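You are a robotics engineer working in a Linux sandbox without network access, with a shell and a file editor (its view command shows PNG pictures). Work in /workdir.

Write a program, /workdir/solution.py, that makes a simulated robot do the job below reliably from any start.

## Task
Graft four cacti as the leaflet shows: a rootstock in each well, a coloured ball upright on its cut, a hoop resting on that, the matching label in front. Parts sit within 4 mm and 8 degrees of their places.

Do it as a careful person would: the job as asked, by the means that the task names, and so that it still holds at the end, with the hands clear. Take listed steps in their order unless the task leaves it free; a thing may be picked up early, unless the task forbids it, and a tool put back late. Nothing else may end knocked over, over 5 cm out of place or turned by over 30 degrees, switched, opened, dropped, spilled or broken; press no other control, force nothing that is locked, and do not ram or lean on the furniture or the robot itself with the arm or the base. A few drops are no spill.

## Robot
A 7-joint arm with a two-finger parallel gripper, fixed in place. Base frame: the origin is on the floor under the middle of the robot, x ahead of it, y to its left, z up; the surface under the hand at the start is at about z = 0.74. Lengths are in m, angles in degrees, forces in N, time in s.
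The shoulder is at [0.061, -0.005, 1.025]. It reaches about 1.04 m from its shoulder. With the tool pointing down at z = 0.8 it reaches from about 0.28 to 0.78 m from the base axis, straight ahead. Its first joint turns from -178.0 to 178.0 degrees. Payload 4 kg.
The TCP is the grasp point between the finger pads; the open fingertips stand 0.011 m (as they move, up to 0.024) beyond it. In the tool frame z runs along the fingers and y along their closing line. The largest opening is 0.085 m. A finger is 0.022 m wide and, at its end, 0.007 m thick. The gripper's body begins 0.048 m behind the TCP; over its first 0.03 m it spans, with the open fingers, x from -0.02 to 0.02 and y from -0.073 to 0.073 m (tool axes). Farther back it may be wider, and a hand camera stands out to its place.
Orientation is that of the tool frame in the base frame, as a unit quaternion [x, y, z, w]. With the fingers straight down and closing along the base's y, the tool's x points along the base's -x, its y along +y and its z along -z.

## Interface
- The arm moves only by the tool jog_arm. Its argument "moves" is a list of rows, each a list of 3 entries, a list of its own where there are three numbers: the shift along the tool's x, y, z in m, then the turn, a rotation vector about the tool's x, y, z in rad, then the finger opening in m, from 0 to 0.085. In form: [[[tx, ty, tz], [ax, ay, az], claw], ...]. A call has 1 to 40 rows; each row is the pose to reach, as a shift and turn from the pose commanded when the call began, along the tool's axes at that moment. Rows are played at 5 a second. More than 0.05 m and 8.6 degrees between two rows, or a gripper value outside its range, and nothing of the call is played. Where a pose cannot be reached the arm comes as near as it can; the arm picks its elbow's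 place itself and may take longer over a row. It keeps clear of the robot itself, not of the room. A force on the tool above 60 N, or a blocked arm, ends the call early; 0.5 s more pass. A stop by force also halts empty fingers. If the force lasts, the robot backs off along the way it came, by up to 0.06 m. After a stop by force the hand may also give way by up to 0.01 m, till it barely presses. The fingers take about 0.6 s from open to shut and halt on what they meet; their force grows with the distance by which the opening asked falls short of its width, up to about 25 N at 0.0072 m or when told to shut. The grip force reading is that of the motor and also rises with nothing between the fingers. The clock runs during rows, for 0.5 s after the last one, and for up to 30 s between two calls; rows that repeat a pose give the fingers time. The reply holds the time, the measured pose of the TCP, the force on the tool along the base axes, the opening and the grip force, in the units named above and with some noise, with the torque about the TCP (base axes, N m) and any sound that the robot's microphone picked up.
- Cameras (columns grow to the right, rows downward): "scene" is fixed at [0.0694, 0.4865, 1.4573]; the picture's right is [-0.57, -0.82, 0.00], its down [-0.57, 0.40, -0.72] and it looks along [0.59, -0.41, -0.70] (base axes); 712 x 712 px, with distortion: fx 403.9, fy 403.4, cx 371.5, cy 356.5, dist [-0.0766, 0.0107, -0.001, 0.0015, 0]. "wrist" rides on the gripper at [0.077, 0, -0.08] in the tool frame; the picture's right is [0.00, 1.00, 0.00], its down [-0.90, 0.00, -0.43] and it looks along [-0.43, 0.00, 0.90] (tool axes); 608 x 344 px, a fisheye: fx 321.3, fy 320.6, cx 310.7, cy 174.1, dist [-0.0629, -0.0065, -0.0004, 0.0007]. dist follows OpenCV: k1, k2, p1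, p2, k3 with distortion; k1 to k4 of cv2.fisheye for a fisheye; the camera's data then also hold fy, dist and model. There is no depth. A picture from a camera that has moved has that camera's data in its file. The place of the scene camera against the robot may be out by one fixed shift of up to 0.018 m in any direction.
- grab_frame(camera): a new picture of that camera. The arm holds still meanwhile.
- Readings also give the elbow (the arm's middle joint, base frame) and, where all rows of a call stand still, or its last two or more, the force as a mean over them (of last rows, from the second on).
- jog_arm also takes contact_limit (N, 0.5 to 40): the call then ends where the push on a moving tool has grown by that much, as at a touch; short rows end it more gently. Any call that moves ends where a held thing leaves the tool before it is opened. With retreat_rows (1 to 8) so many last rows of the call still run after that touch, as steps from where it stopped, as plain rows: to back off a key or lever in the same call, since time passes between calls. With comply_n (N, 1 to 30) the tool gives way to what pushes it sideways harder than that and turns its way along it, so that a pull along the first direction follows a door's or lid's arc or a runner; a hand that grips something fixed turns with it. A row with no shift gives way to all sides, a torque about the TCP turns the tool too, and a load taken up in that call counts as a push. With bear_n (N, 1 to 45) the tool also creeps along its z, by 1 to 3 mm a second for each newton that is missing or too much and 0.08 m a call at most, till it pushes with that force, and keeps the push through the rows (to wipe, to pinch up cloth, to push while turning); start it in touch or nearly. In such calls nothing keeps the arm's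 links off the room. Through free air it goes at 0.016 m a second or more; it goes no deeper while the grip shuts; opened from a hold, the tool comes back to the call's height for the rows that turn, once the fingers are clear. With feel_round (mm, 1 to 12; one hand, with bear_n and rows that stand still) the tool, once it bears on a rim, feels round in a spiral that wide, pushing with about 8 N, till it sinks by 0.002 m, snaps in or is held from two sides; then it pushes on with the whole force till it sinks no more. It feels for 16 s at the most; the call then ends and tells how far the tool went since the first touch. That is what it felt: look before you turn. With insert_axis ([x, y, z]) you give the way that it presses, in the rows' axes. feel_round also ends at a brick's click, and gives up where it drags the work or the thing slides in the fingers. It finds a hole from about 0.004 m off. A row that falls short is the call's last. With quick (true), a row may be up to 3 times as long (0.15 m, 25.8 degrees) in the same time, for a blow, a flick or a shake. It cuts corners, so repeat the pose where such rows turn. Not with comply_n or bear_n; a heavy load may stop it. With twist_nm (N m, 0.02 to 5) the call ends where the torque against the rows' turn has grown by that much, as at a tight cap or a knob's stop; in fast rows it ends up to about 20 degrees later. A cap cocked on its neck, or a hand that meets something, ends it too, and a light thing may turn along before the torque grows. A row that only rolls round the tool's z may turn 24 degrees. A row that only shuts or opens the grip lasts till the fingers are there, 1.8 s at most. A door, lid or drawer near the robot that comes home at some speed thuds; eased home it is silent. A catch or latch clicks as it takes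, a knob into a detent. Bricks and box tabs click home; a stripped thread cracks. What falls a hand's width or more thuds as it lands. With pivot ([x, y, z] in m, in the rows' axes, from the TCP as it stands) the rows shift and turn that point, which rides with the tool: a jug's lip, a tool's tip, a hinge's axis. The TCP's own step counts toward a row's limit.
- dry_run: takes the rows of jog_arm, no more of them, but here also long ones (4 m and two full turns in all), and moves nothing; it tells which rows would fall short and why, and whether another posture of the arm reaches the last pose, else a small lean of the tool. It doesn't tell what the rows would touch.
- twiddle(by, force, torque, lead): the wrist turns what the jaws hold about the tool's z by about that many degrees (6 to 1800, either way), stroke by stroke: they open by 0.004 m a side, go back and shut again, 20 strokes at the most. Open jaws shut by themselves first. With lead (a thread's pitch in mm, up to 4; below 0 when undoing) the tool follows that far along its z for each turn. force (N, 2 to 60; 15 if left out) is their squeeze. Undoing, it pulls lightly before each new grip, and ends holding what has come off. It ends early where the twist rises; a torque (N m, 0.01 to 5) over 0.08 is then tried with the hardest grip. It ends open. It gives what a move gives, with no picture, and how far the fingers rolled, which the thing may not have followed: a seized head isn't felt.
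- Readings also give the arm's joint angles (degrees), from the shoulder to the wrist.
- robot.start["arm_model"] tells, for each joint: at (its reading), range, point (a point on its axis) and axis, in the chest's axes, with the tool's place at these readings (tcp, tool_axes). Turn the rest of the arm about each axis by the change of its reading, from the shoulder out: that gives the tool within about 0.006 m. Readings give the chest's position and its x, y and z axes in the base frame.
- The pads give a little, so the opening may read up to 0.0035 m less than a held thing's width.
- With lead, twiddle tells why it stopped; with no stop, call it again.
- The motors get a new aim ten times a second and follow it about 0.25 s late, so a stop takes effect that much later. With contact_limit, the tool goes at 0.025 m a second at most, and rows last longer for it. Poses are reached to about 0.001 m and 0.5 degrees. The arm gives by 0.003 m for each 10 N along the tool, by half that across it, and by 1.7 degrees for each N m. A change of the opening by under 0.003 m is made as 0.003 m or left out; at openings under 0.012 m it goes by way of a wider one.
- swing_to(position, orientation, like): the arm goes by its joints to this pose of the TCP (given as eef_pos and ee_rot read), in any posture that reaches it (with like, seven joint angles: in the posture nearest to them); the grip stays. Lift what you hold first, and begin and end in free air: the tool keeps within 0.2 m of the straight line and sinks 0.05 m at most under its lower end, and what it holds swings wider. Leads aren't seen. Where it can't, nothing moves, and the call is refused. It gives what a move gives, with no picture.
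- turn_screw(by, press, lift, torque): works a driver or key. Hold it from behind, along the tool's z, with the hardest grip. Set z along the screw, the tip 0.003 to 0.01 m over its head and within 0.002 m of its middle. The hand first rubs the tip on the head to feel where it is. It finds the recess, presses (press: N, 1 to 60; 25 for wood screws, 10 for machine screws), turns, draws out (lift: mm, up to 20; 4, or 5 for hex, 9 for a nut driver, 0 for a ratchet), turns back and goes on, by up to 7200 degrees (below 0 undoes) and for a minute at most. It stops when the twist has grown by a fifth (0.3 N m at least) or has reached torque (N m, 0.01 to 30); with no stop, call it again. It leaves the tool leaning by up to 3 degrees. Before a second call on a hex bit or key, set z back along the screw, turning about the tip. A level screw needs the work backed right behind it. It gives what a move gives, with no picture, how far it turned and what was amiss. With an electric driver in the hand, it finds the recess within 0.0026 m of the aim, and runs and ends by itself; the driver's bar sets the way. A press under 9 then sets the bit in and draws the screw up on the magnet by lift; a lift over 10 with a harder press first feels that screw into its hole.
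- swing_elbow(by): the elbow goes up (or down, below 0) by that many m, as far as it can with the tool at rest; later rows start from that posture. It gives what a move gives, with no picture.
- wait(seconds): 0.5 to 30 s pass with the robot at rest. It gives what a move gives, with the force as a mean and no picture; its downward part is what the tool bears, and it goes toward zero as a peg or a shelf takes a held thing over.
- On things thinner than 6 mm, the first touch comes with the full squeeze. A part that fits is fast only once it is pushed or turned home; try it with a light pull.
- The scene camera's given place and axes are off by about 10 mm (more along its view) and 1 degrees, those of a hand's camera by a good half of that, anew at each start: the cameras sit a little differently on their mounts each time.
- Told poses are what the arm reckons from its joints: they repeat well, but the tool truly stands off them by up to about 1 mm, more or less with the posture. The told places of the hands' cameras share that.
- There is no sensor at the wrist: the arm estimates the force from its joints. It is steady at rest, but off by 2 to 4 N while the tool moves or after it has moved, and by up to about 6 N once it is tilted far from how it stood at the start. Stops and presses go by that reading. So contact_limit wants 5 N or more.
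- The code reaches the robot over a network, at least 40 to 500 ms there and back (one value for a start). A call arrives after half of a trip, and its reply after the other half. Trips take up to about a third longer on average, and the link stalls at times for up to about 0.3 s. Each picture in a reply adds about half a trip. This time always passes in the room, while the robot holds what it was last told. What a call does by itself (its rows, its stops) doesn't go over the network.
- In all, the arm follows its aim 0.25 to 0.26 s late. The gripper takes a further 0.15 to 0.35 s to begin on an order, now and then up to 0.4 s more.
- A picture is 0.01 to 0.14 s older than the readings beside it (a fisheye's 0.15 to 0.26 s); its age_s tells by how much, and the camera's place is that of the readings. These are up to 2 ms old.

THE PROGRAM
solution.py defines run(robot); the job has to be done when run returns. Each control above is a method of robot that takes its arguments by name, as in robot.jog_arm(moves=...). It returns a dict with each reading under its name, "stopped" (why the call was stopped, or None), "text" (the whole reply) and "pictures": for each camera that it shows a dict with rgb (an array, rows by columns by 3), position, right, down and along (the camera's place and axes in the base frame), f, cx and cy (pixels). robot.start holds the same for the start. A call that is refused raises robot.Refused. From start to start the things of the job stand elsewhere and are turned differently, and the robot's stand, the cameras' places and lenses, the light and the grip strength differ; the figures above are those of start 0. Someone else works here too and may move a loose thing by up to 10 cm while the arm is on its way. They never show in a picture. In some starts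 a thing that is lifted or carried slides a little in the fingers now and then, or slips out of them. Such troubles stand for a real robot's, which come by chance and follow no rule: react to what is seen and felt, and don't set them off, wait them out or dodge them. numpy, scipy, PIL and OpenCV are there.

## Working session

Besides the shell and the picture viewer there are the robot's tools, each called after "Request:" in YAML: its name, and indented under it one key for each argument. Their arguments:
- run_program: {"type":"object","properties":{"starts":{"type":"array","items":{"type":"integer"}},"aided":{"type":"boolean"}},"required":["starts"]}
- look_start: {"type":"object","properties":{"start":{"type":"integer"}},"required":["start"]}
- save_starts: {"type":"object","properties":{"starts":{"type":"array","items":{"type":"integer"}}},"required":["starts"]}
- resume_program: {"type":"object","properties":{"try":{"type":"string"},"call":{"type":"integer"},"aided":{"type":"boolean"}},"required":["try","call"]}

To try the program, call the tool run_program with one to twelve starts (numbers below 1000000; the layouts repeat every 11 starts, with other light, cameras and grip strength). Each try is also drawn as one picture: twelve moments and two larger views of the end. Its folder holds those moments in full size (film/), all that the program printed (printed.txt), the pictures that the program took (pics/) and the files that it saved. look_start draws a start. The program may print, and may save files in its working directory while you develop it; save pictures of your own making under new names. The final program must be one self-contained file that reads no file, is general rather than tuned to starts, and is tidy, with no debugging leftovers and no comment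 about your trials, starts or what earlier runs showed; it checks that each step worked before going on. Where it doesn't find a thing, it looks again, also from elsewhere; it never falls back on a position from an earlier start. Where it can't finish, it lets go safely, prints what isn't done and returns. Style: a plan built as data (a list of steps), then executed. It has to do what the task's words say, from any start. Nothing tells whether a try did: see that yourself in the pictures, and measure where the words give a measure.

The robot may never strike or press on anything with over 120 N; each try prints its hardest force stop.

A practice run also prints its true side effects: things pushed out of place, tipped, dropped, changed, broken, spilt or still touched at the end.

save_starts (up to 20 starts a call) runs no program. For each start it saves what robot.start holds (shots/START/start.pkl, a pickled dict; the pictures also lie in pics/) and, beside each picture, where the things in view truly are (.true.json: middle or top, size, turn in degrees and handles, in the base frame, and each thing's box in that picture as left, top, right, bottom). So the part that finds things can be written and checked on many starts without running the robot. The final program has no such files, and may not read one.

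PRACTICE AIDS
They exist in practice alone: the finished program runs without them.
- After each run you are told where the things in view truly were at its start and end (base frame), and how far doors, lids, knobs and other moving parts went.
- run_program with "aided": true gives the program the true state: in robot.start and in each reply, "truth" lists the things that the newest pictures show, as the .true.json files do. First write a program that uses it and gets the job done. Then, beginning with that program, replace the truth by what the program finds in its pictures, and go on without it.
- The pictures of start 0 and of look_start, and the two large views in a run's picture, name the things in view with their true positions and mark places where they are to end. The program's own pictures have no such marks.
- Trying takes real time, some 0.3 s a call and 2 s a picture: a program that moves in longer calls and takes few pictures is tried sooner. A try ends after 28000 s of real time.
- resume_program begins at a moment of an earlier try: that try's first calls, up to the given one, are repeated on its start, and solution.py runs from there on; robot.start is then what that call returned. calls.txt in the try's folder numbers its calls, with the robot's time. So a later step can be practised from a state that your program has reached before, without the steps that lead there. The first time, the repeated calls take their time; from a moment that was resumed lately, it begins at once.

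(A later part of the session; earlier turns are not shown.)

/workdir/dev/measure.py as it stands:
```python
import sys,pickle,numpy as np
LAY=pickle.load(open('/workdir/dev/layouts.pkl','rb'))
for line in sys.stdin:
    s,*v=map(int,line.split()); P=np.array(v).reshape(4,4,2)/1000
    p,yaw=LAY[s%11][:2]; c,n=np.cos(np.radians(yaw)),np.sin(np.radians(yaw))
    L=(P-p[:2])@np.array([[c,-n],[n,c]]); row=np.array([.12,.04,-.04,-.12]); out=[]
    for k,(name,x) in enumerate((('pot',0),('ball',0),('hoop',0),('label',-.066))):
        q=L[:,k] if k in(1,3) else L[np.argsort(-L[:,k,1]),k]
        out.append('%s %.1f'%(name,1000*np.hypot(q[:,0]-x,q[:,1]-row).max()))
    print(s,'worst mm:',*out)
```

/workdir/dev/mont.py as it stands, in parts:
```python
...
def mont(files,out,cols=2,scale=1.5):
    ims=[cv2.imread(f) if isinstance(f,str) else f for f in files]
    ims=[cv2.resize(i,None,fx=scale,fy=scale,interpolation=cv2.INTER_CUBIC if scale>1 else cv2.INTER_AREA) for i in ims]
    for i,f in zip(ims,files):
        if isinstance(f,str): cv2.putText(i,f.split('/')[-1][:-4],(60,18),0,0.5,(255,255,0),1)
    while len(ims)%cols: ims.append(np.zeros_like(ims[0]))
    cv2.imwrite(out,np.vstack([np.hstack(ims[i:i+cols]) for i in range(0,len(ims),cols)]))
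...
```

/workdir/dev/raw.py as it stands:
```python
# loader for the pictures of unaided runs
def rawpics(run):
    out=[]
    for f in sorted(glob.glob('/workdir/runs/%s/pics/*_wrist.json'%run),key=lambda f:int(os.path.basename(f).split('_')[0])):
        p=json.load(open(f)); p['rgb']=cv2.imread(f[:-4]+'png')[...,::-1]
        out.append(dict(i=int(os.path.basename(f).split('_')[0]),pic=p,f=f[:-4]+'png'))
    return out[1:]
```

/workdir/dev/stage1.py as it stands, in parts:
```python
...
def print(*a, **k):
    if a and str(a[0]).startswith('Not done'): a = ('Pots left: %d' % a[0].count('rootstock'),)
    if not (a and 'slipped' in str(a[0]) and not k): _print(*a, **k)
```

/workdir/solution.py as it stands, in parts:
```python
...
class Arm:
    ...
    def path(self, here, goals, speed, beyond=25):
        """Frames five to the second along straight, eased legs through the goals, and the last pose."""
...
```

```bash
cd /workdir && python3 dev/measure.py <<'EOF'
7001 572 -291 571 -53 573 -52 506 -51 572 -131 571 -131 572 -132 506 -132 572 -211 572 -212 573 -212 506 -211 572 -51 571 -292 572 -292 505 -292
7002 602 -183 591 -24 591 -25 525 -28 596 -103 596 -104 596 -104 531 -108 607 -263 601 -184 602 -184 537 -188 590 -24 607 -264 607 -263 541 -268
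7003 638 -123 620 115 621 115 555 110 627 36 627 35 626 35 560 30 632 -44 632 -44 632 -44 566 -50 620 115 639 -125 638 -124 572 -129
7004 553 -286 588 -50 588 -48 523 -38 575 -128 575 -128 576 -129 511 -117 564 -206 562 -207 563 -208 498 -197 589 -48 550 -287 550 -286 485 -275
7005 563 -239 606 -4 606 -4 541 8 592 -82 591 -83 591 -82 527 -71 578 -161 577 -161 577 -161 513 -149 606 -4 562 -240 563 -240 498 -229
7006 578 -206 590 -47 590 -47 525 -42 590 -46 584 -126 584 -127 520 -121 572 -285 578 -206 579 -207 512 -201 583 -126 572 -286 573 -286 505 -280
7007 581 -275 635 -43 635 -43 570 -27 617 -122 617 -120 617 -121 552 -105 599 -198 598 -198 599 -198 533 -182 636 -40 581 -276 580 -276 517 -261
7008 574 -311 580 -73 581 -72 515 -71 578 -232 579 -152 579 -153 513 -151 579 -152 577 -233 578 -233 511 -231 580 -71 575 -313 576 -313 509 -311
7009 311 -535 506 -396 505 -396 466 -341 441 -441 440 -443 441 -443 402 -388 375 -489 375 -489 375 -489 337 -435 506 -396 310 -535 310 -536 273 -482
7010 573 -161 602 -3 602 -3 536 9 588 -81 587 -82 588 -83 522 -70 559 -240 572 -161 574 -161 509 -149 602 -3 559 -239 559 -240 495 -228
7011 613 -27 592 132 592 131 527 123 593 132 602 52 603 52 537 44 623 -106 613 -27 612 -28 546 -35 603 53 623 -107 623 -106 557 -115
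EOF
ls runs/047_start7007 runs/047_start7007/film
```

```text
7001 worst mm: pot 1.5 ball 1.3 hoop 1.7 label 1.2
7002 worst mm: pot 1.1 ball 1.1 hoop 1.6 label 1.3
7003 worst mm: pot 1.8 ball 1.1 hoop 1.1 label 1.0
7004 worst mm: pot 2.6 ball 1.2 hoop 1.3 label 0.8
7005 worst mm: pot 1.2 ball 1.4 hoop 1.2 label 1.0
7006 worst mm: pot 1.0 ball 1.1 hoop 1.7 label 1.8
7007 worst mm: pot 3.0 ball 2.1 hoop 2.2 label 1.8
7008 worst mm: pot 1.9 ball 1.2 hoop 1.4 label 0.8
7009 worst mm: pot 1.6 ball 1.8 hoop 1.1 label 1.5
7010 worst mm: pot 1.9 ball 1.5 hoop 1.5 label 1.4
7011 worst mm: pot 2.6 ball 1.8 hoop 2.1 label 2.0
runs/047_start7007:
calls.txt
film
film.png
pics
printed.txt
solution.py

runs/047_start7007/film:
00_0s.png
01_45s.png
02_108s.png
03_186s.png
04_294s.png
05_457s.png
06_752s.png
07_928s.png
08_1154s.png
09_1430s.png
10_1769s.png
11_2117s.png
```

View /workdir/runs/047_start7007/film.png

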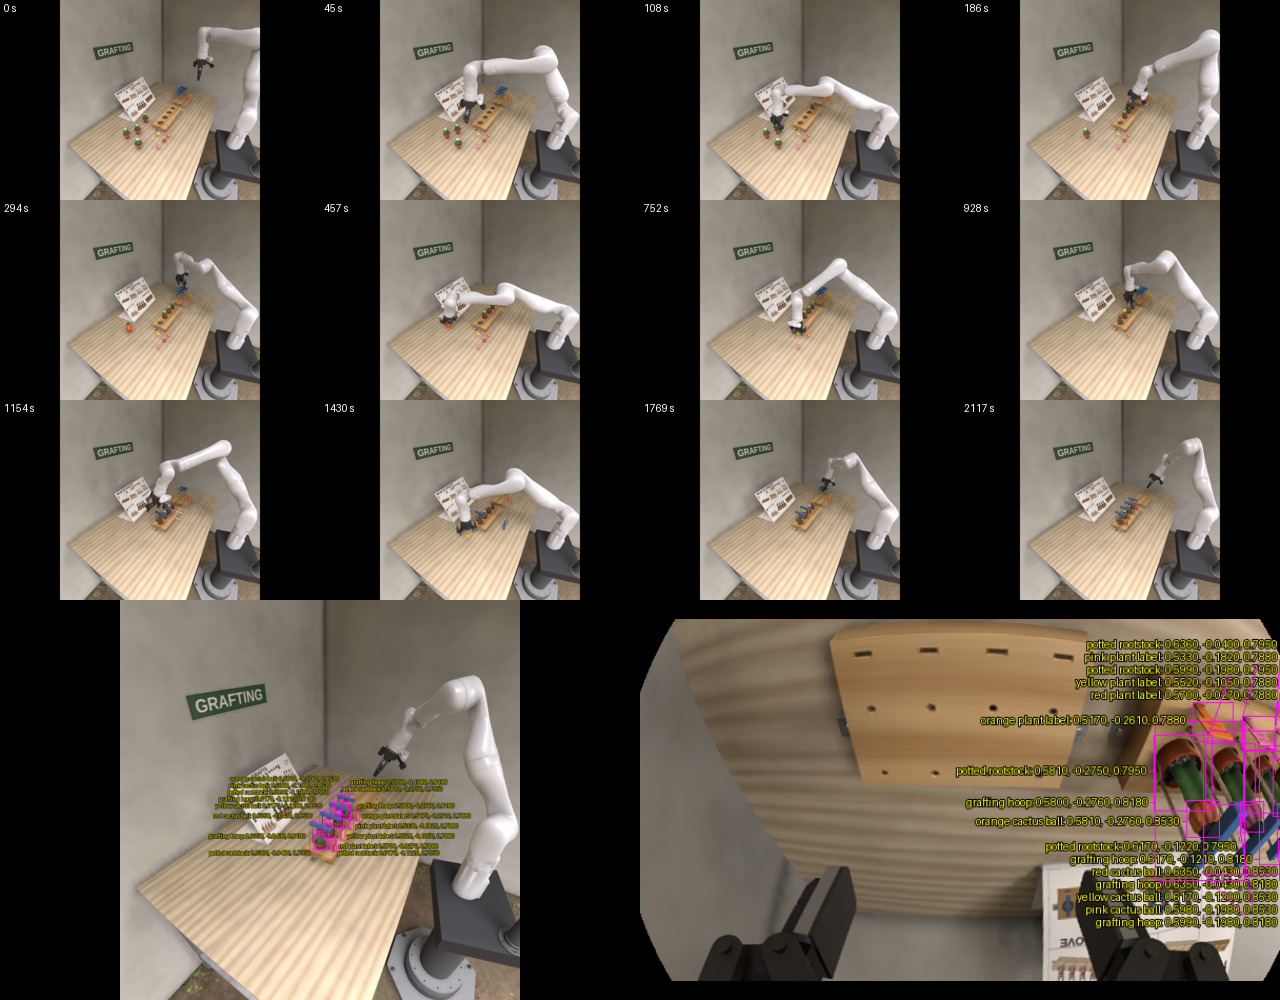

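```bash
cd /workdir && cat dev/tmp.py dev/mont.py; head -c 1500 runs/047_start7007/calls.txt; ls runs/047_start7007/pics | tail -8; grep -n "fingers' way\|did not close" solution.py
```

```text
exec(open('/workdir/dev/lib.py').read()); exec(open('/workdir/dev/raw.py').read())
P=rawpics(sys.argv[1]); m,b,bal=recal(P); print(b)
lo,hi=map(int,sys.argv[2:4])
for k,p in enumerate(P):
    if lo<=k<hi:
        v=View(p['pic'],m,bal); print(k,p['i'],(b.local(v.place)*1000).round(),'az %.0f'%wrapped(azimuth(v.axes[:,0])-b.yaw+90))
import sys,cv2,numpy as np,glob
def mont(files,out,cols=2,scale=1.5):
    ims=[cv2.imread(f) if isinstance(f,str) else f for f in files]
    ims=[cv2.resize(i,None,fx=scale,fy=scale,interpolation=cv2.INTER_CUBIC if scale>1 else cv2.INTER_AREA) for i in ims]
    for i,f in zip(ims,files):
        if isinstance(f,str): cv2.putText(i,f.split('/')[-1][:-4],(60,18),0,0.5,(255,255,0),1)
    while len(ims)%cols: ims.append(np.zeros_like(ims[0]))
    cv2.imwrite(out,np.vstack([np.hstack(ims[i:i+cols]) for i in range(0,len(ims),cols)]))
if __name__=='__main__':
    mont(sys.argv[4:],sys.argv[1],int(sys.argv[2]),float(sys.argv[3]))
1 0.1 s grab_frame
2 3.5 s swing_to
3 5.3 s jog_arm
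4 5.5 s grab_frame
5 8.2 s jog_arm
6 8.4 s grab_frame
7 12.0 s jog_arm
8 12.2 s grab_frame
9 16.2 s jog_arm
10 16.4 s grab_frame
11 20.5 s jog_arm
12 22.7 s swing_elbow
13 22.9 s grab_frame
14 28.5 s jog_arm
15 28.7 s grab_frame
16 33.1 s jog_arm
17 34.8 s swing_elbow
18 35.0 s grab_frame
19 37.0 s jog_arm
20 40.1 s jog_arm
21 40.3 s grab_frame
22 45.5 s jog_arm
23 45.7 s grab_frame
24 49.8 s jog_arm
25 50.0 s grab_frame
26 55.2 s jog_arm
27 55.4 s grab_frame
28 56.7 s jog_arm
29 61.2 s jog_arm
30 63.5 s jog_arm
31 63.7 s grab_frame
32 66.2 s jog_arm
33 70.9 s jog_arm
34 71.1 s grab_frame
35 72.3 s jog_arm
36 75.5 s jog_arm
37 80.5 s jog_arm
38 82.4 s jog_arm
39 84.3 s jog_arm
40 86.2 s jog_arm
41 90.1 s jog_arm
42 90.3 s grab_frame
43 92.8 s jog_arm
44 93.0 s grab_frame
45 97.5 s jog_arm
46 97.7 s grab_frame
47 102.3 s jog_arm
48 102.5 s grab_frame
49 103.7 s jog_arm
50 108.2 s jog_arm
51 110.5 s jog_arm
52 110.8 s grab_frame
53 113.2 s jog_arm
54 118.3 s jog_arm
55 118.5 s grab_frame
56 119.8 s jog_arm
57 122.9 s jog_arm
58 127.9 s jog_arm
59 130.0 s jog_arm
60 131.9 s jog_arm
61 133.8 s jog_arm
62 137.5 s jog_arm
63 137.7 s grab_frame
64 140.1 s jog_arm
65 140.4 s grab_frame
66 145.0 s jog_arm
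67 145.2 s grab_frame
68 150.5 s jog_arm
69 150.7 s grab_frame
70 152.0 s jog_arm
71 156.5 s jog_arm
72 158.6 s jog_arm
73 158.8 s grab_frame
74 161.3 s jog_arm
75 166.4 s jog_arm
76 166.7 s grab_frame
77 167.9 s jog_arm
78 171.0 s 968_wrist.json
968_wrist.png
977_wrist.json
977_wrist.png
981_wrist.json
981_wrist.png
983_wrist.json
983_wrist.png
1598:        raise Trouble("the fingers did not close on it")
1613:        raise Trouble("something is in the fingers' way")
1700:                raise Trouble("something is in the fingers' way")
```

```bash
cd /workdir && python3 - <<'EOF'
import glob,cv2,numpy as np
for s in range(7001,7012):
    f=sorted(glob.glob(f'runs/047_start{s}/pics/*'))
    print(s,len(f),[x.split('/')[-1] for x in f[-6:]], cv2.imread(sorted(glob.glob(f'runs/047_start{s}/film/*'))[-1]).shape)
EOF
```

```text
7001 226 ['450_wrist.json', '450_wrist.png', '453_wrist.json', '453_wrist.png', '455_wrist.json', '455_wrist.png'] (400, 640, 3)
7002 264 ['529_wrist.json', '529_wrist.png', '531_wrist.json', '531_wrist.png', '533_wrist.json', '533_wrist.png'] (400, 640, 3)
7003 206 ['431_wrist.json', '431_wrist.png', '435_wrist.json', '435_wrist.png', '437_wrist.json', '437_wrist.png'] (400, 640, 3)
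7004 316 ['629_wrist.json', '629_wrist.png', '634_wrist.json', '634_wrist.png', '636_wrist.json', '636_wrist.png'] (400, 640, 3)
7005 296 ['608_wrist.json', '608_wrist.png', '612_wrist.json', '612_wrist.png', '614_wrist.json', '614_wrist.png'] (400, 640, 3)
7006 226 ['469_wrist.json', '469_wrist.png', '474_wrist.json', '474_wrist.png', '476_wrist.json', '476_wrist.png'] (400, 640, 3)
7007 518 ['977_wrist.json', '977_wrist.png', '981_wrist.json', '981_wrist.png', '983_wrist.json', '983_wrist.png'] (400, 640, 3)
7008 226 ['463_wrist.json', '463_wrist.png', '465_wrist.json', '465_wrist.png', '467_wrist.json', '467_wrist.png'] (400, 640, 3)
7009 228 ['474_wrist.json', '474_wrist.png', '476_wrist.json', '476_wrist.png', '480_wrist.json', '480_wrist.png'] (400, 640, 3)
7010 228 ['479_wrist.json', '479_wrist.png', '483_wrist.json', '483_wrist.png', '485_wrist.json', '485_wrist.png'] (400, 640, 3)
7011 362 ['722_wrist.json', '722_wrist.png', '726_wrist.json', '726_wrist.png', '728_wrist.json', '728_wrist.png'] (400, 640, 3)
```

```bash
cd /workdir && python3 - <<'EOF'
import glob,cv2,numpy as np,sys
sys.path.insert(0,'dev')
from mont import mont
ims=[]
for s in range(7001,7012):
    f=sorted(glob.glob(f'runs/047_start{s}/pics/*_wrist.png'))
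    i=cv2.imread(f[-3]); cv2.putText(i,str(s),(60,22),0,0.7,(255,255,0),2); ims.append(i)
mont(ims,'/tmp/ends047.png',3,1.0)
EOF
sed -n 1585,1720p solution.py
```

```text
    """The roomiest and nearest of the berths, or None if none can be used."""
    def cost(berth):
        bodies = [grip.hand] if berth.socket else [grip.hand, grip.body]
        return (bench.cost(berth.pose.shifted(0.002 * UP), *bodies)
                + 0.02 * apart(berth.pose.place, grip.pose.place))

    return cheapest(berths, cost)


def close_on(bench, grip):
    arm = bench.arm
    width = arm.set_fingers(grip.width - grip.part.squeeze)
    if not max(grip.width - 0.0038, 0.001) < width < grip.width + 0.003:
        raise Trouble("the fingers did not close on it")
    arm.load = grip


def pick(bench, thing, grip):
    arm, part = bench.arm, thing.kind
    bench.travel(grip.pose.shifted((0.04 + part.shape.high[2]) * UP), grip.opening)
    view = bench.look()
    hidden = view.hidden(thing.points, bench.parts).mean() > 0.25
    frame = thing.frame if hidden else part.confirm(view, thing)
    if frame is None:
        raise Trouble("it is no longer there")
    pose = grip.pose.shifted(frame.place - thing.frame.place)
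    arm.move(pose.raised_to(arm.pose.place[2]), speed=0.05)
    if arm.feel_to(pose.shifted(0.004 * grip.grazing * UP)) and arm.hand.place[2] > pose.place[2] + 0.003:
        raise Trouble("something is in the fingers' way")
    if grip.grazing:
        arm.feel_to(pose.shifted(-0.005 * UP), 0.002, 5)
        grip = replace(grip, held=frame.within(pose.raised_to(arm.hand.place[2]).frame))
    close_on(bench, grip)
    if isinstance(part, Plant) and thing.stands:
        held = (part.fit([bench.look()], frame, LEVEL_SHIFTS) or frame).within(arm.hand)
        if np.linalg.norm(held.place - grip.held.place) < 0.005:
            arm.load = replace(grip, held=Frame(held.place * [1, 0, 1], grip.held.axes))


def release(arm, opening):
    """Open the fingers and draw them back along themselves."""
    arm.load = None
    arm.set_fingers(opening)
    arm.move(arm.pose.shifted(-0.045 * arm.pose.axes[:, 2]), speed=0.05)


def deliver(bench, berth):
    """Take the held part to a berth and leave it there."""
    arm, part, held = bench.arm, bench.arm.load.part, bench.arm.load.held
    start, end = (pose.frame.carrying(held).within(bench.block) for pose in (arm.pose, berth.pose))
    bench.carry(berth.pose.shifted(part.hover * UP), part.corners(start, end))
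    if berth.socket:
        part.put_in(bench, *berth.socket)
    else:
        arm.feel_to(berth.pose.shifted(-0.01 * UP), 0.006, 5)
    release(arm, arm.load.opening)


def find_way(bench, thing, *choices):
    """A grip on a thing and a berth for it, from the first choice that has one, or None."""
    part = thing.kind
    grips = part.standing_grips(thing.frame) if thing.stands else part.fallen_grips(thing.frame)
    costs = np.array([bench.cost(grip.pose, grip.hand) + grip.doubt
                      + 0.004 * sum(map(grip.likeness, bench.failed_grips)) for grip in grips])
    grips = [grips[index] for index in np.argsort(costs)[:np.isfinite(costs).sum()]]
    lifted = bench.without(thing)
    for berths_for, grip in product(choices, grips):
        berth = best_berth(lifted, grip, berths_for(lifted, grip))
        if berth:
            return grip, berth
    return None


def relocate(bench, thing, *choices):
    """Move a thing to a berth; tells whether there was a way to."""
    way = find_way(bench, thing, *choices)
    if way:
        grip, berth = way
        bench.forget(thing)
        try:
            pick(bench, thing, grip)
            deliver(bench, berth)
        except Trouble:
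            bench.failed_grips.append(grip)
            raise
    return bool(way)


def pushing_poses(thing, onward):
    """Poses in which the shut fingers stand low behind a thing, or lean over it, ready to push it onward."""
    fist = hand_body(0)
    for tip, (spin, tilt) in product(LEVELS + 0.003, [(0, 0), (90, 0), (180, 0), (270, 0), (180, 35)]):
        if tip < thing.points[:, 2].max() - 0.007:
            pose = Pose.bringing(pad_point(0, tilt, 0), at_height(thing.middle, tip),
                                 azimuth(onward) + spin, tilt)
            nearing = (pose.shifted(-back * onward) for back in np.arange(0.1, 0, -0.001))
            touch = next((pose for pose in nearing if thing.gap(fist.carried_by(pose.frame)) < 0), None)
            if touch:
                yield touch.shifted(-RUN_UP * onward)


def nudge(bench, thing):
    """Ease a thing that no grip fits on to where one does; tells whether there was a way to."""
    arm, rest, fist = bench.arm, bench.without(thing), hand_body(0)
    for length, direction in product((0.024, 0.045), bench.block.yaw + np.arange(0, 360, 45)):
        onward = turn("z", direction)[:, 0]
        moved, stroke = thing.shifted(length * onward), (RUN_UP + length) * onward
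        if rest.rooms([moved], 2 * OVERLAP).min() < -OVERLAP:
            continue
        pose = cheapest(pushing_poses(thing, onward),
                        lambda pose: bench.cost(pose, fist) + rest.cost(pose.shifted(stroke), fist))
        if pose and find_way(bench.without(thing, instead=[moved]), moved, *remedies(bench, moved)):
            bench.forget(thing)
            bench.travel(pose.shifted(APPROACH[-1] * UP), 0.0)
            if arm.feel_to(pose):
                raise Trouble("something is in the fingers' way")
            arm.feel_to(pose.shifted(stroke), 0.006)
            arm.move(arm.pose.shifted(-RUN_UP * onward), speed=0.02)
            return True
    return False


def let_go(bench):
    """After a mishap, put away what the hand holds and draw back."""
    arm = bench.arm
    try:
        berth = arm.load and best_berth(bench, arm.load, store_berths(bench, arm.load))
        if berth:
            deliver(bench, berth)
            return
    except Trouble as trouble:
        print(f"While putting a part away: {trouble}.")
    try:
        if arm.load:
            arm.feel_to(arm.pose.raised_to(TABLE), 0.015)
        release(arm, max(arm.opening, arm.reading["opening"] + 0.012 * (arm.reading["grasp_force"] > 3)))
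```

View /tmp/ends047.png

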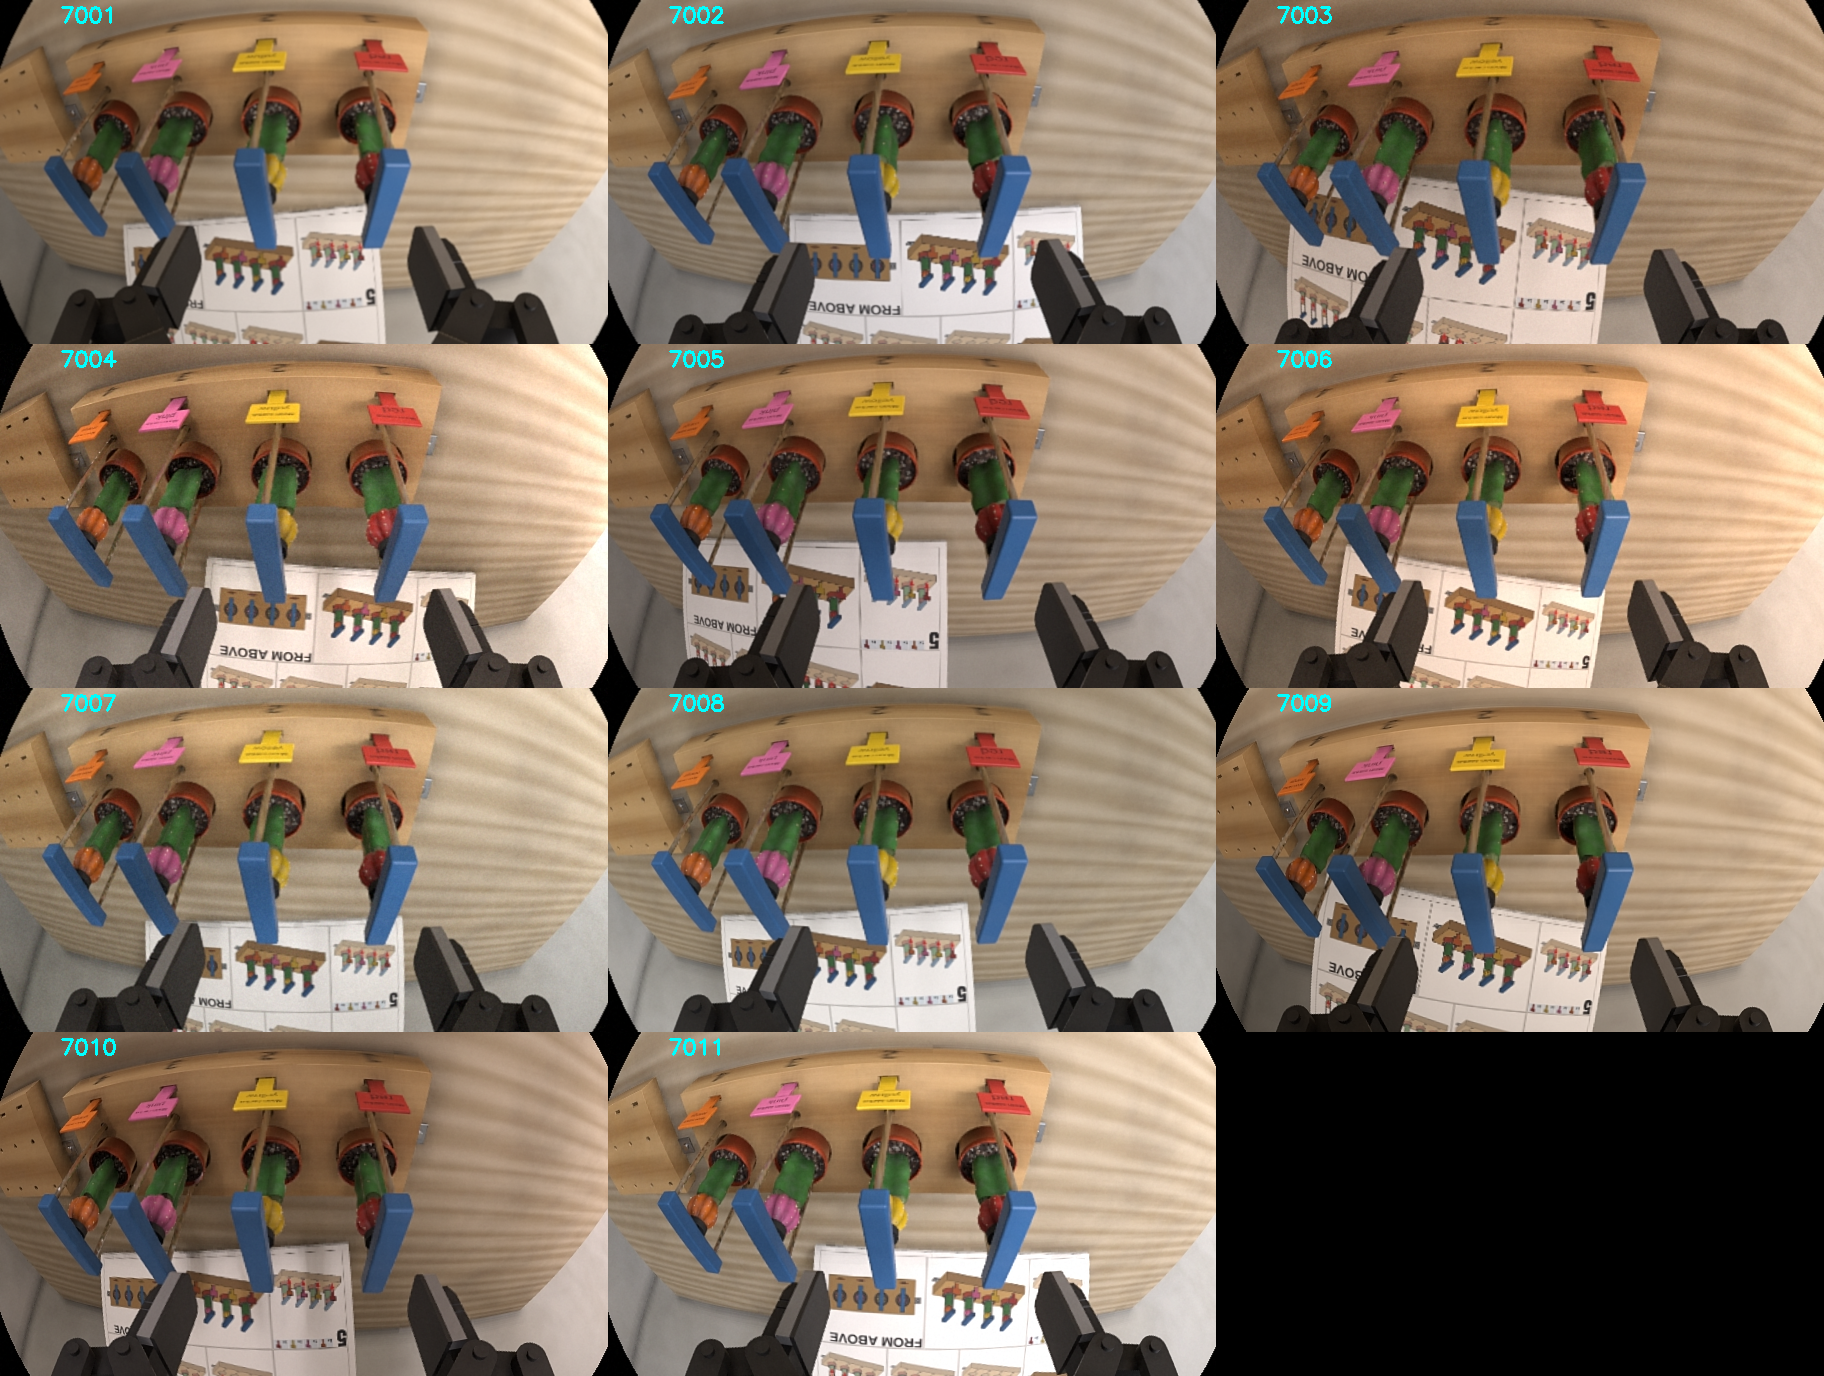

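```bash
cd /workdir && for s in 7008 7010; do echo == $s; cat runs/047_start$s/printed.txt; ls runs/047_start$s/pics/*.png | xargs -n1 basename | sed 's/_wrist.png//' | tr '\n' ' '; echo; done; cat runs/047_start7008/pics/000_wrist.json; echo; ls runs/047_start7007/pics/*.png | xargs -n1 basename | sed 's/_wrist.png//' | tr '\n' ' '; echo; grep grab runs/047_start7007/calls.txt | awk '{printf "%s:%d ", NR, $2}'
```

```text
== 7008
Trouble with the rootstock at well 2: something is in the fingers' way.
All four cacti are grafted.
000_scene.png 000 001_scene.png 005 007 010 012 016 019 023 027 030 032 035 040 044 054 057 059 062 067 071 081 083 085 088 096 098 101 103 107 112 116 119 122 126 131 134 144 148 150 152 157 160 169 171 174 176 180 184 192 194 197 199 203 207 215 217 220 222 226 231 239 241 244 246 250 255 263 265 267 269 277 285 289 298 301 303 305 312 322 324 326 328 336 345 347 349 351 358 367 369 372 375 381 391 393 395 398 405 415 417 419 423 429 439 441 444 447 453 463 465 467 
== 7010
Trouble with the rootstock at well 4: it is no longer there.
Trouble with the orange label at well 4: something is in the fingers' way.
All four cacti are grafted.
000_scene.png 000 001_scene.png 004 007 009 013 016 019 021 026 029 031 034 042 044 047 049 053 058 061 064 068 073 077 088 090 093 095 100 104 115 117 119 122 126 130 140 142 145 147 152 155 165 167 170 172 177 180 190 192 194 197 201 204 214 216 219 221 225 230 238 240 243 245 249 252 261 263 265 267 276 288 290 292 294 302 313 315 317 319 328 337 339 341 343 350 361 363 365 368 374 384 388 390 394 400 411 415 417 420 427 436 440 442 446 454 458 460 463 470 479 483 485 
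{"position": [0.3825, 0.0164, 1.1654], "right": [0.001, 1.0, 0.0001], "down": [0.9022, -0.001, 0.4314], "along": [0.4314, -0.0003, -0.9022], "f": 321.3, "cx": 310.7, "cy": 174.1, "fy": 320.6, "dist": [-0.0629, -0.0065, -0.0004, 0.0007], "model": "fisheye", "age_s": 0.176}
000_scene.png 000 001_scene.png 005 007 010 012 016 019 023 027 030 032 035 040 044 054 057 059 062 067 071 081 083 086 088 093 097 107 109 111 114 118 128 130 132 134 138 141 144 147 150 153 157 160 162 166 169 172 175 178 181 185 187 190 192 195 198 201 205 208 210 213 217 220 223 226 230 233 235 238 244 246 248 250 253 256 259 263 268 270 273 288 292 294 296 300 304 306 309 312 315 328 332 335 337 340 344 346 349 353 355 359 362 372 374 376 378 382 386 394 396 398 400 405 409 418 420 423 425 429 437 439 441 443 447 449 451 456 458 461 464 468 472 475 479 482 492 494 496 498 502 505 514 516 518 520 528 540 542 544 546 553 560 567 569 571 573 576 580 583 586 588 591 594 599 602 604 607 610 613 616 619 624 636 638 640 642 644 647 651 655 660 665 668 680 682 684 686 689 693 697 699 702 704 708 711 714 717 724 733 738 740 742 744 757 761 763 766 769 773 775 778 781 783 787 790 793 796 801 804 813 815 817 819 826 835 837 839 841 849 858 860 862 864 870 880 882 884 888 894 903 907 909 912 918 928 932 934 937 943 952 956 958 961 968 977 981 983 
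1:0 2:5 3:8 4:12 5:16 6:22 7:28 8:35 9:40 10:45 11:50 12:55 13:63 14:71 15:90 16:93 17:97 18:102 19:110 20:118 21:137 22:140 23:145 24:150 25:158 26:166 27:186 28:188 29:193 30:198 31:206 32:224 33:227 34:232 35:234 36:238 37:243 38:247 39:250 40:255 41:260 42:264 43:269 44:273 45:278 46:283 47:287 48:291 49:294 50:298 51:305 52:308 53:313 54:317 55:321 56:325 57:329 58:333 59:337 60:342 61:346 62:350 63:354 64:359 65:363 66:368 67:373 68:376 69:381 70:390 71:393 72:397 73:400 74:403 75:408 76:411 77:424 78:437 79:441 80:447 81:485 82:499 83:504 84:506 85:510 86:523 87:531 88:536 89:539 90:549 91:586 92:601 93:606 94:608 95:612 96:625 97:634 98:638 99:641 100:649 101:657 102:663 103:685 104:688 105:693 106:698 107:705 108:714 109:729 110:732 111:737 112:747 113:754 114:768 115:785 116:788 117:793 118:799 119:806 120:822 121:825 122:830 123:833 124:836 125:839 126:842 127:855 128:864 129:870 130:878 131:886 132:895 133:909 134:916 135:926 136:943 137:945 138:950 139:956 140:963 141:973 142:988 143:991 144:994 145:997 146:1017 147:1040 148:1043 149:1047 150:1049 151:1068 152:1079 153:1090 154:1093 155:1096 156:1100 157:1104 158:1115 159:1125 160:1131 161:1135 162:1141 163:1145 164:1157 165:1168 166:1173 167:1177 168:1183 169:1189 170:1196 171:1202 172:1219 173:1257 174:1259 175:1264 176:1269 177:1273 178:1277 179:1288 180:1300 181:1313 182:1327 183:1335 184:1368 185:1371 186:1374 187:1380 188:1384 189:1397 190:1408 191:1412 192:1415 193:1422 194:1430 195:1437 196:1445 197:1457 198:1477 199:1503 200:1517 201:1522 202:1527 203:1535 204:1571 205:1586 206:1589 207:1595 208:1599 209:1612 210:1620 211:1624 212:1628 213:1635 214:1644 215:1652 216:1659 217:1673 218:1680 219:1690 220:1707 221:1710 222:1714 223:1716 224:1735 225:1756 226:1759 227:1762 228:1765 229:1783 230:1803 231:1806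 232:1809 233:1812 234:1825 235:1847 236:1850 237:1854 238:1864 239:1880 240:1902 241:1917 242:1920 243:1931 244:1948 245:1969 246:1983 247:1987 248:1997 249:2012 250:2033 251:2047 252:2050 253:2061 254:2076 255:2097 256:2112 257:2116 
```

```bash
cd /workdir && python3 - <<'EOF'
import glob,cv2,numpy as np,sys
sys.path.insert(0,'dev')
from mont import mont
P=lambda s,ks:[f'runs/047_start{s}/pics/{k:03d}_wrist.png' for k in ks]
mont(P(7008,[85,88,96,98,101,103,107,112,116,119,122,126])+P(7010,[442,446,454,458,460,463,470,479]),'/tmp/t1.png',4,0.75)
mont(P(7007,[540,546,553,560,567,569,571,573,576,580,583,586,588,591,594,599,602,604,607,610,613,616,619,624,636,638,640,642]),'/tmp/t2.png',4,0.75)
EOF
```

```text
(no output)
```

View /tmp/t1.png

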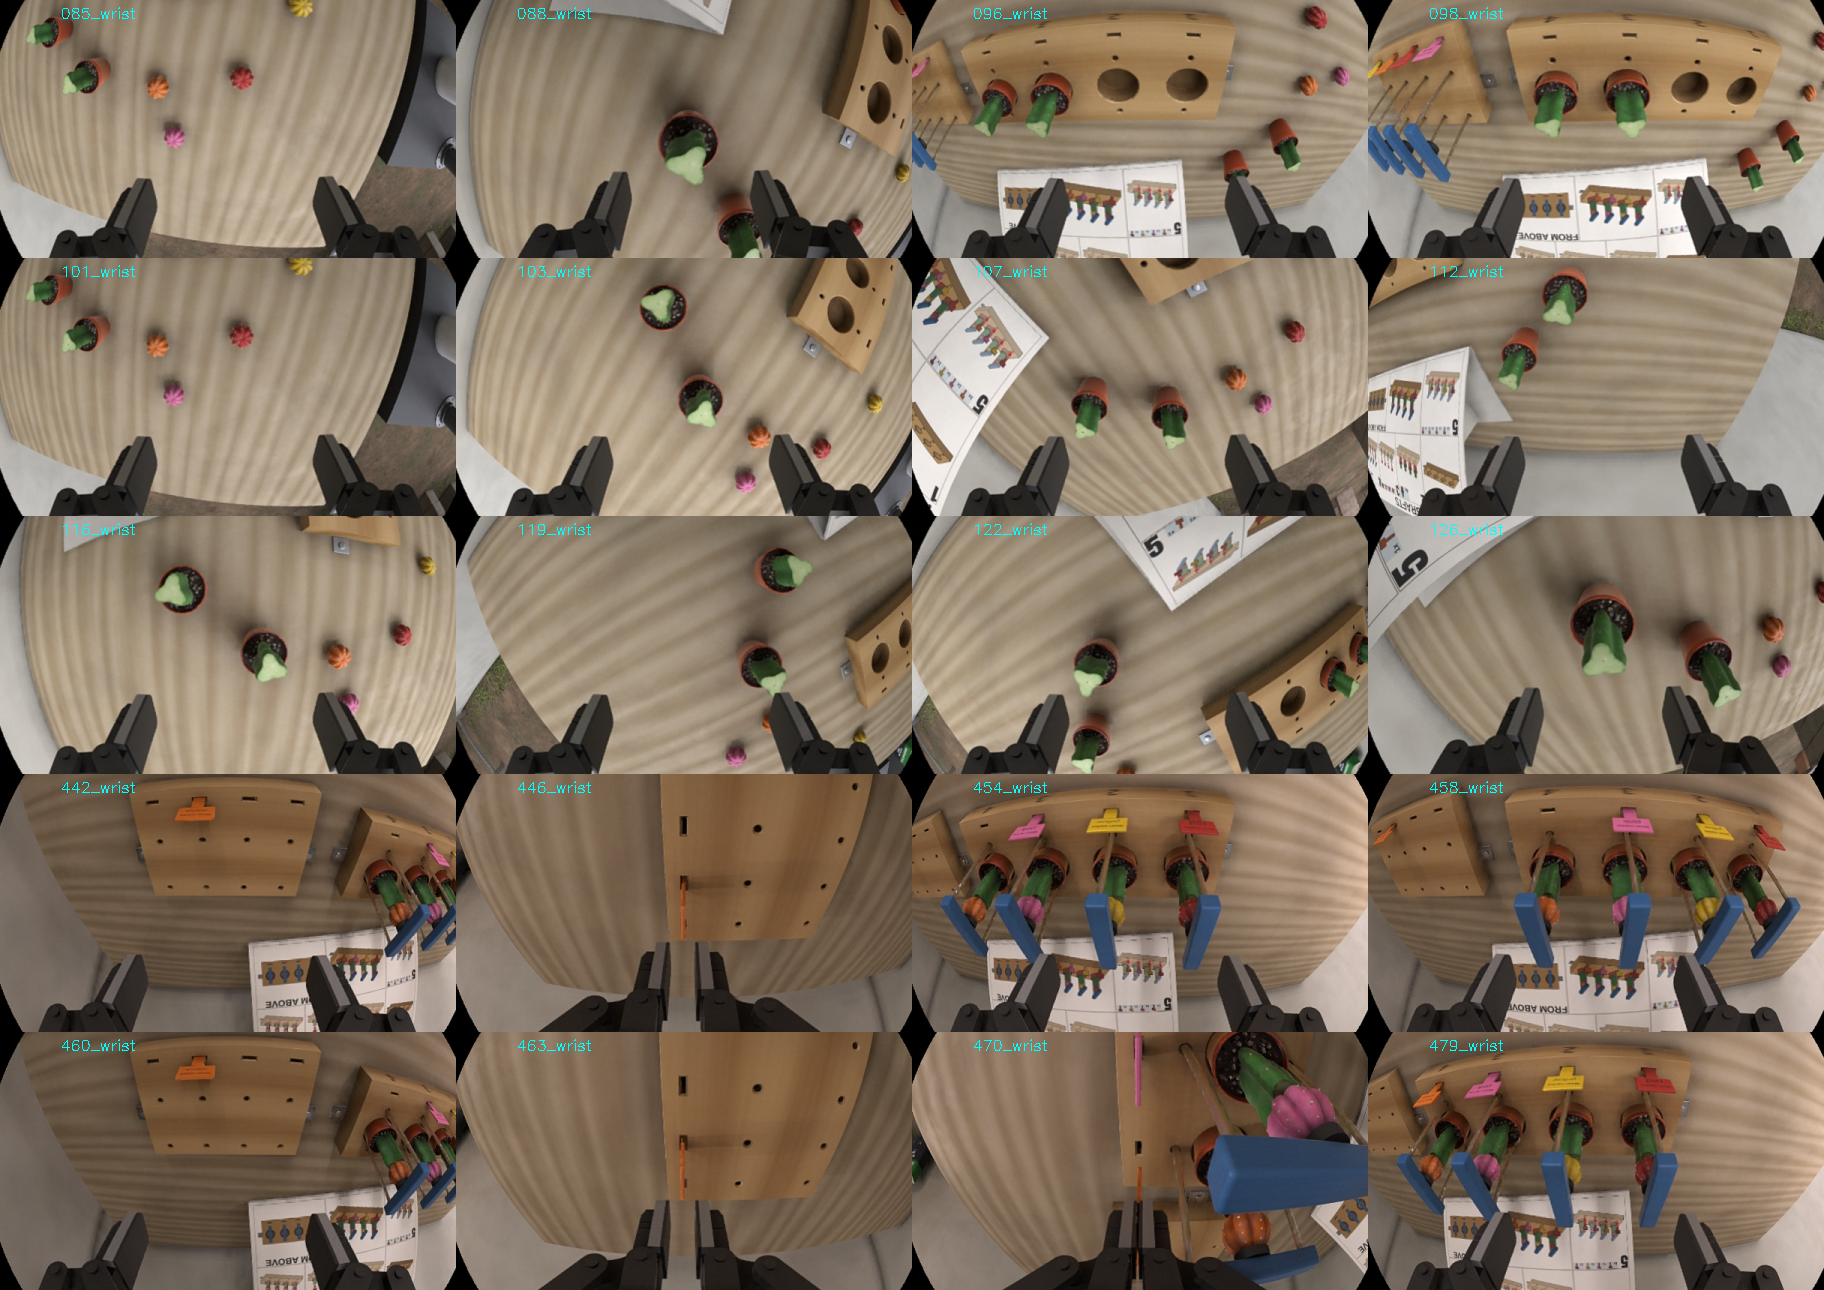

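View /tmp/t2.png

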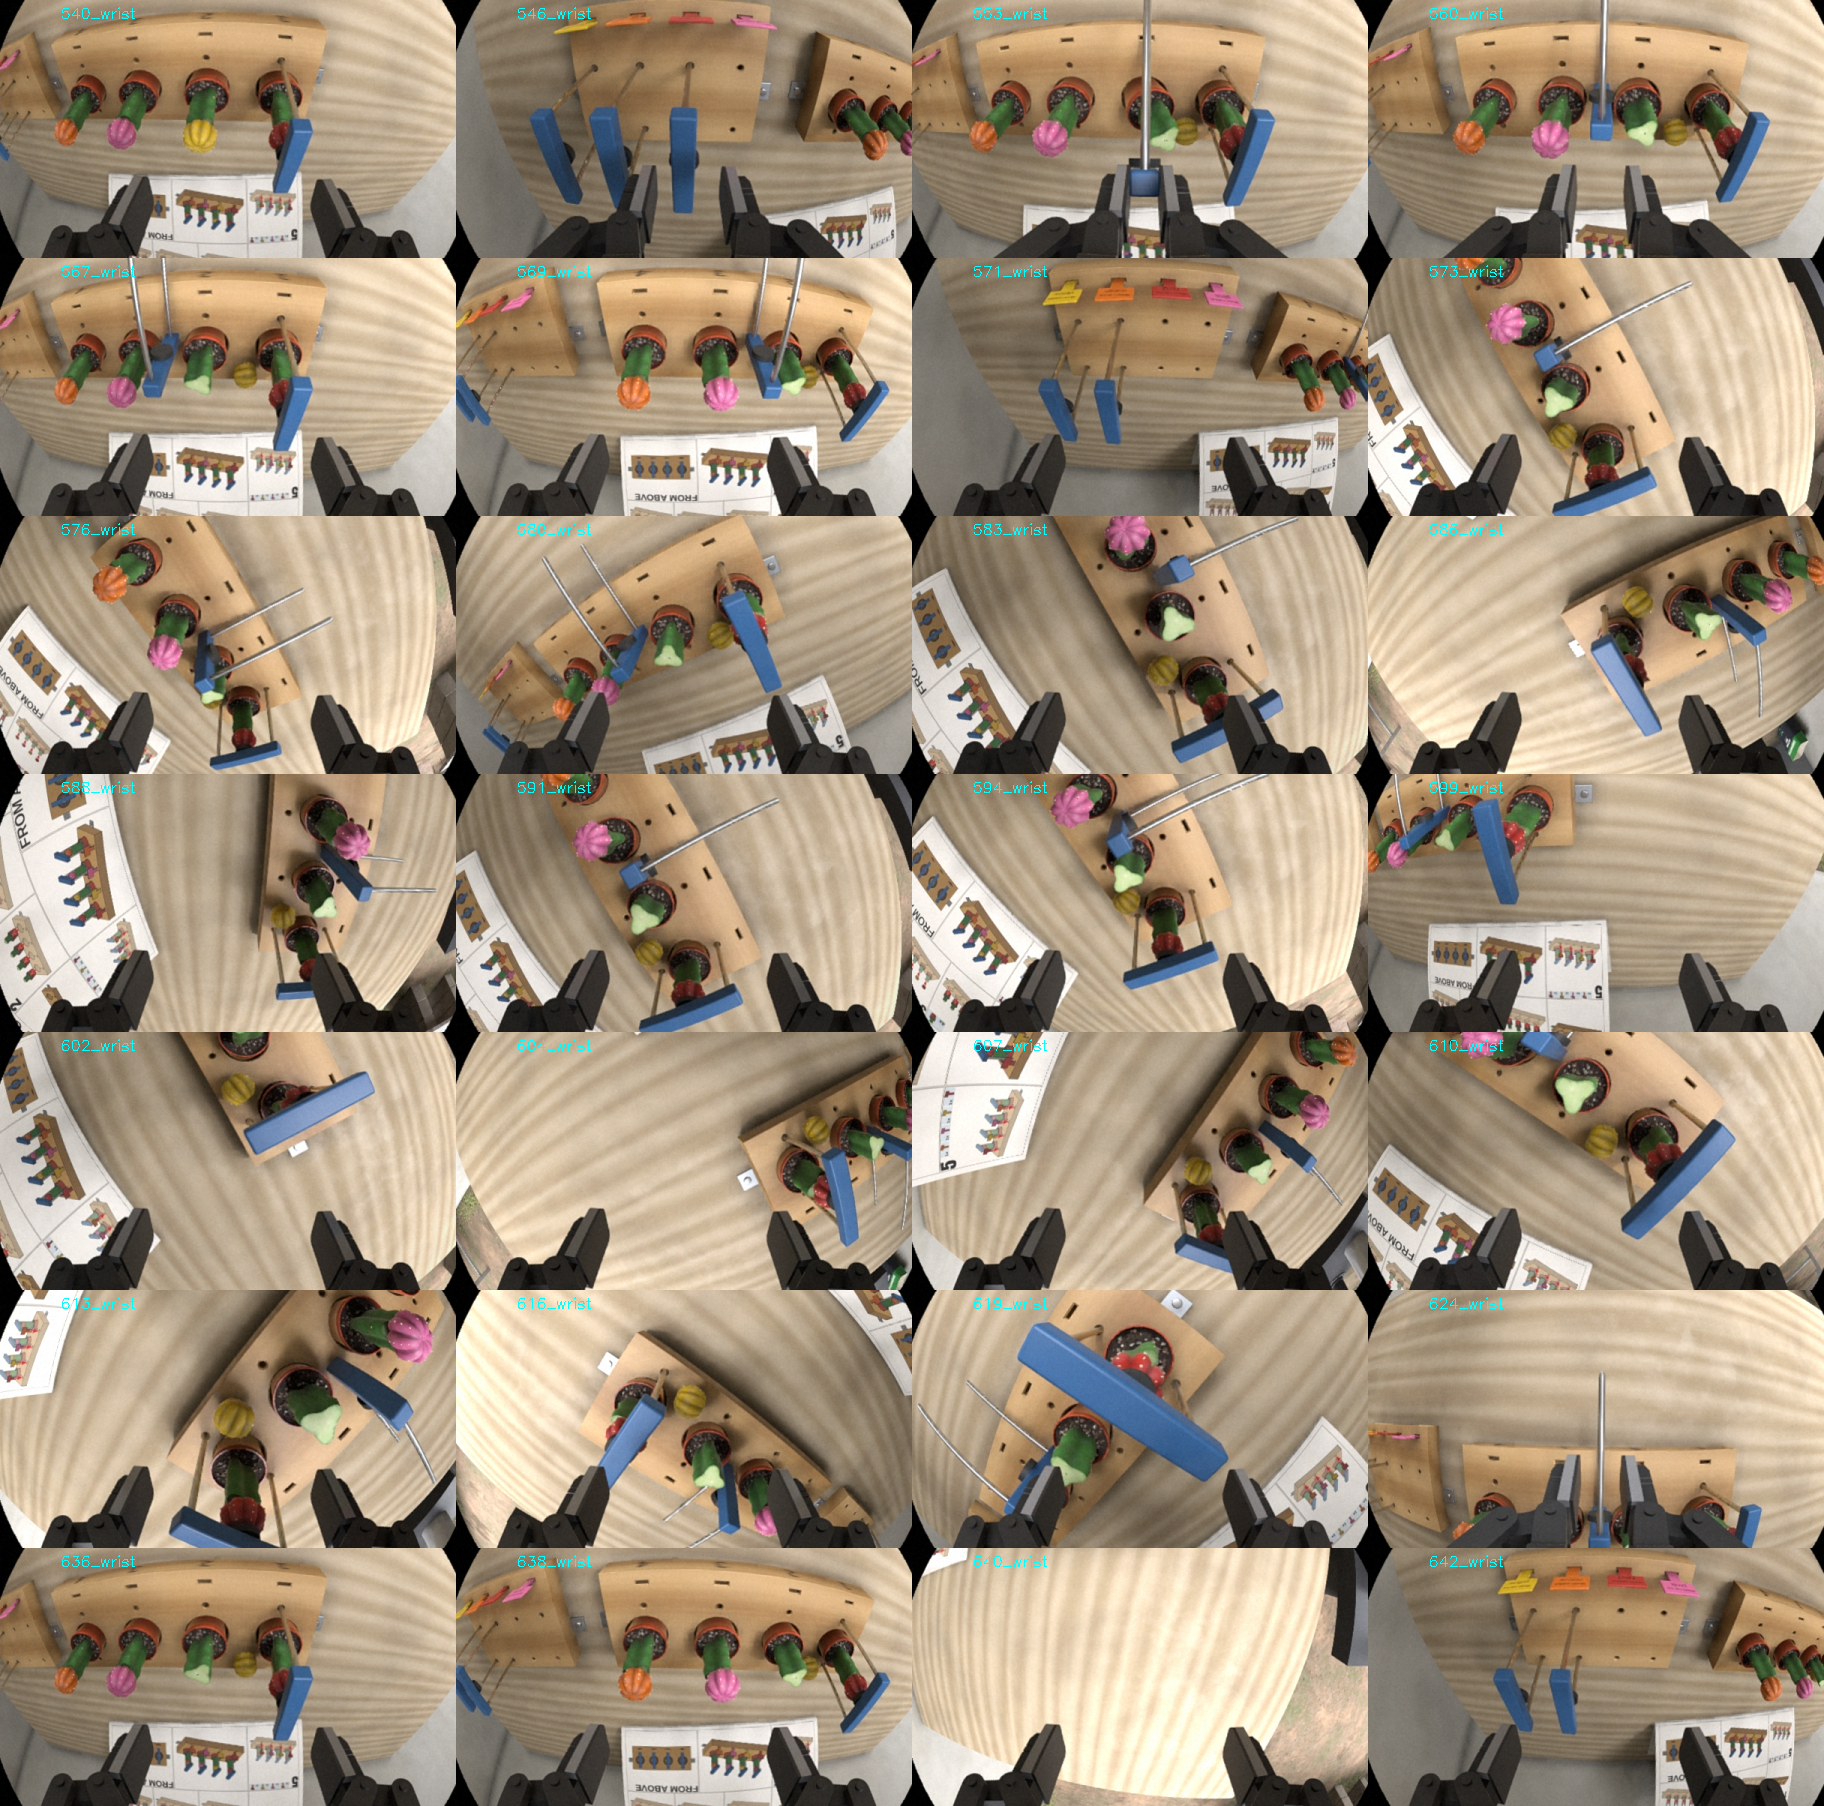

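```bash
cd /workdir && grep -n "^class \|close_on" solution.py; awk '/^class Insert/,/^class Label/' solution.py | head -230; sed -n 480,500p runs/047_start7007/calls.txt
```

```text
28:class Trouble(Exception):
32:class OutOfReach(Trouble):
73:class Frame:
115:class Pose:
178:class Shape:
206:class Thing:
240:class View:
343:class Board:
475:class Paint:
684:class Hand:
709:class Arm:
870:class Bench:
1065:class Grip:
1141:class Part:
1241:class Plant(Part):
1282:class Rootstock(Plant):
1306:class Ball(Plant):
1326:class Peg(Part):
1386:class Hoop(Peg):
1477:            close_on(bench, grip)
1489:class Label(Peg):
1534:class Berth:
1594:def close_on(bench, grip):
1617:    close_on(bench, grip)
1887:class Step:
480 1033.2 s jog_arm
481 1035.1 s jog_arm
482 1036.2 s jog_arm
483 1037.4 s swing_elbow
484 1039.3 s jog_arm
485 1040.7 s swing_elbow
486 1040.9 s grab_frame
487 1043.3 s jog_arm
488 1043.5 s grab_frame
489 1047.0 s jog_arm
490 1047.2 s grab_frame
491 1049.7 s jog_arm
492 1049.9 s grab_frame
493 1051.2 s jog_arm
494 1054.1 s jog_arm
495 1056.2 s jog_arm
496 1058.7 s jog_arm
497 1067.4 s jog_arm
498 1068.7 s jog_arm
499 1068.9 s grab_frame
500 1070.4 s jog_arm
```

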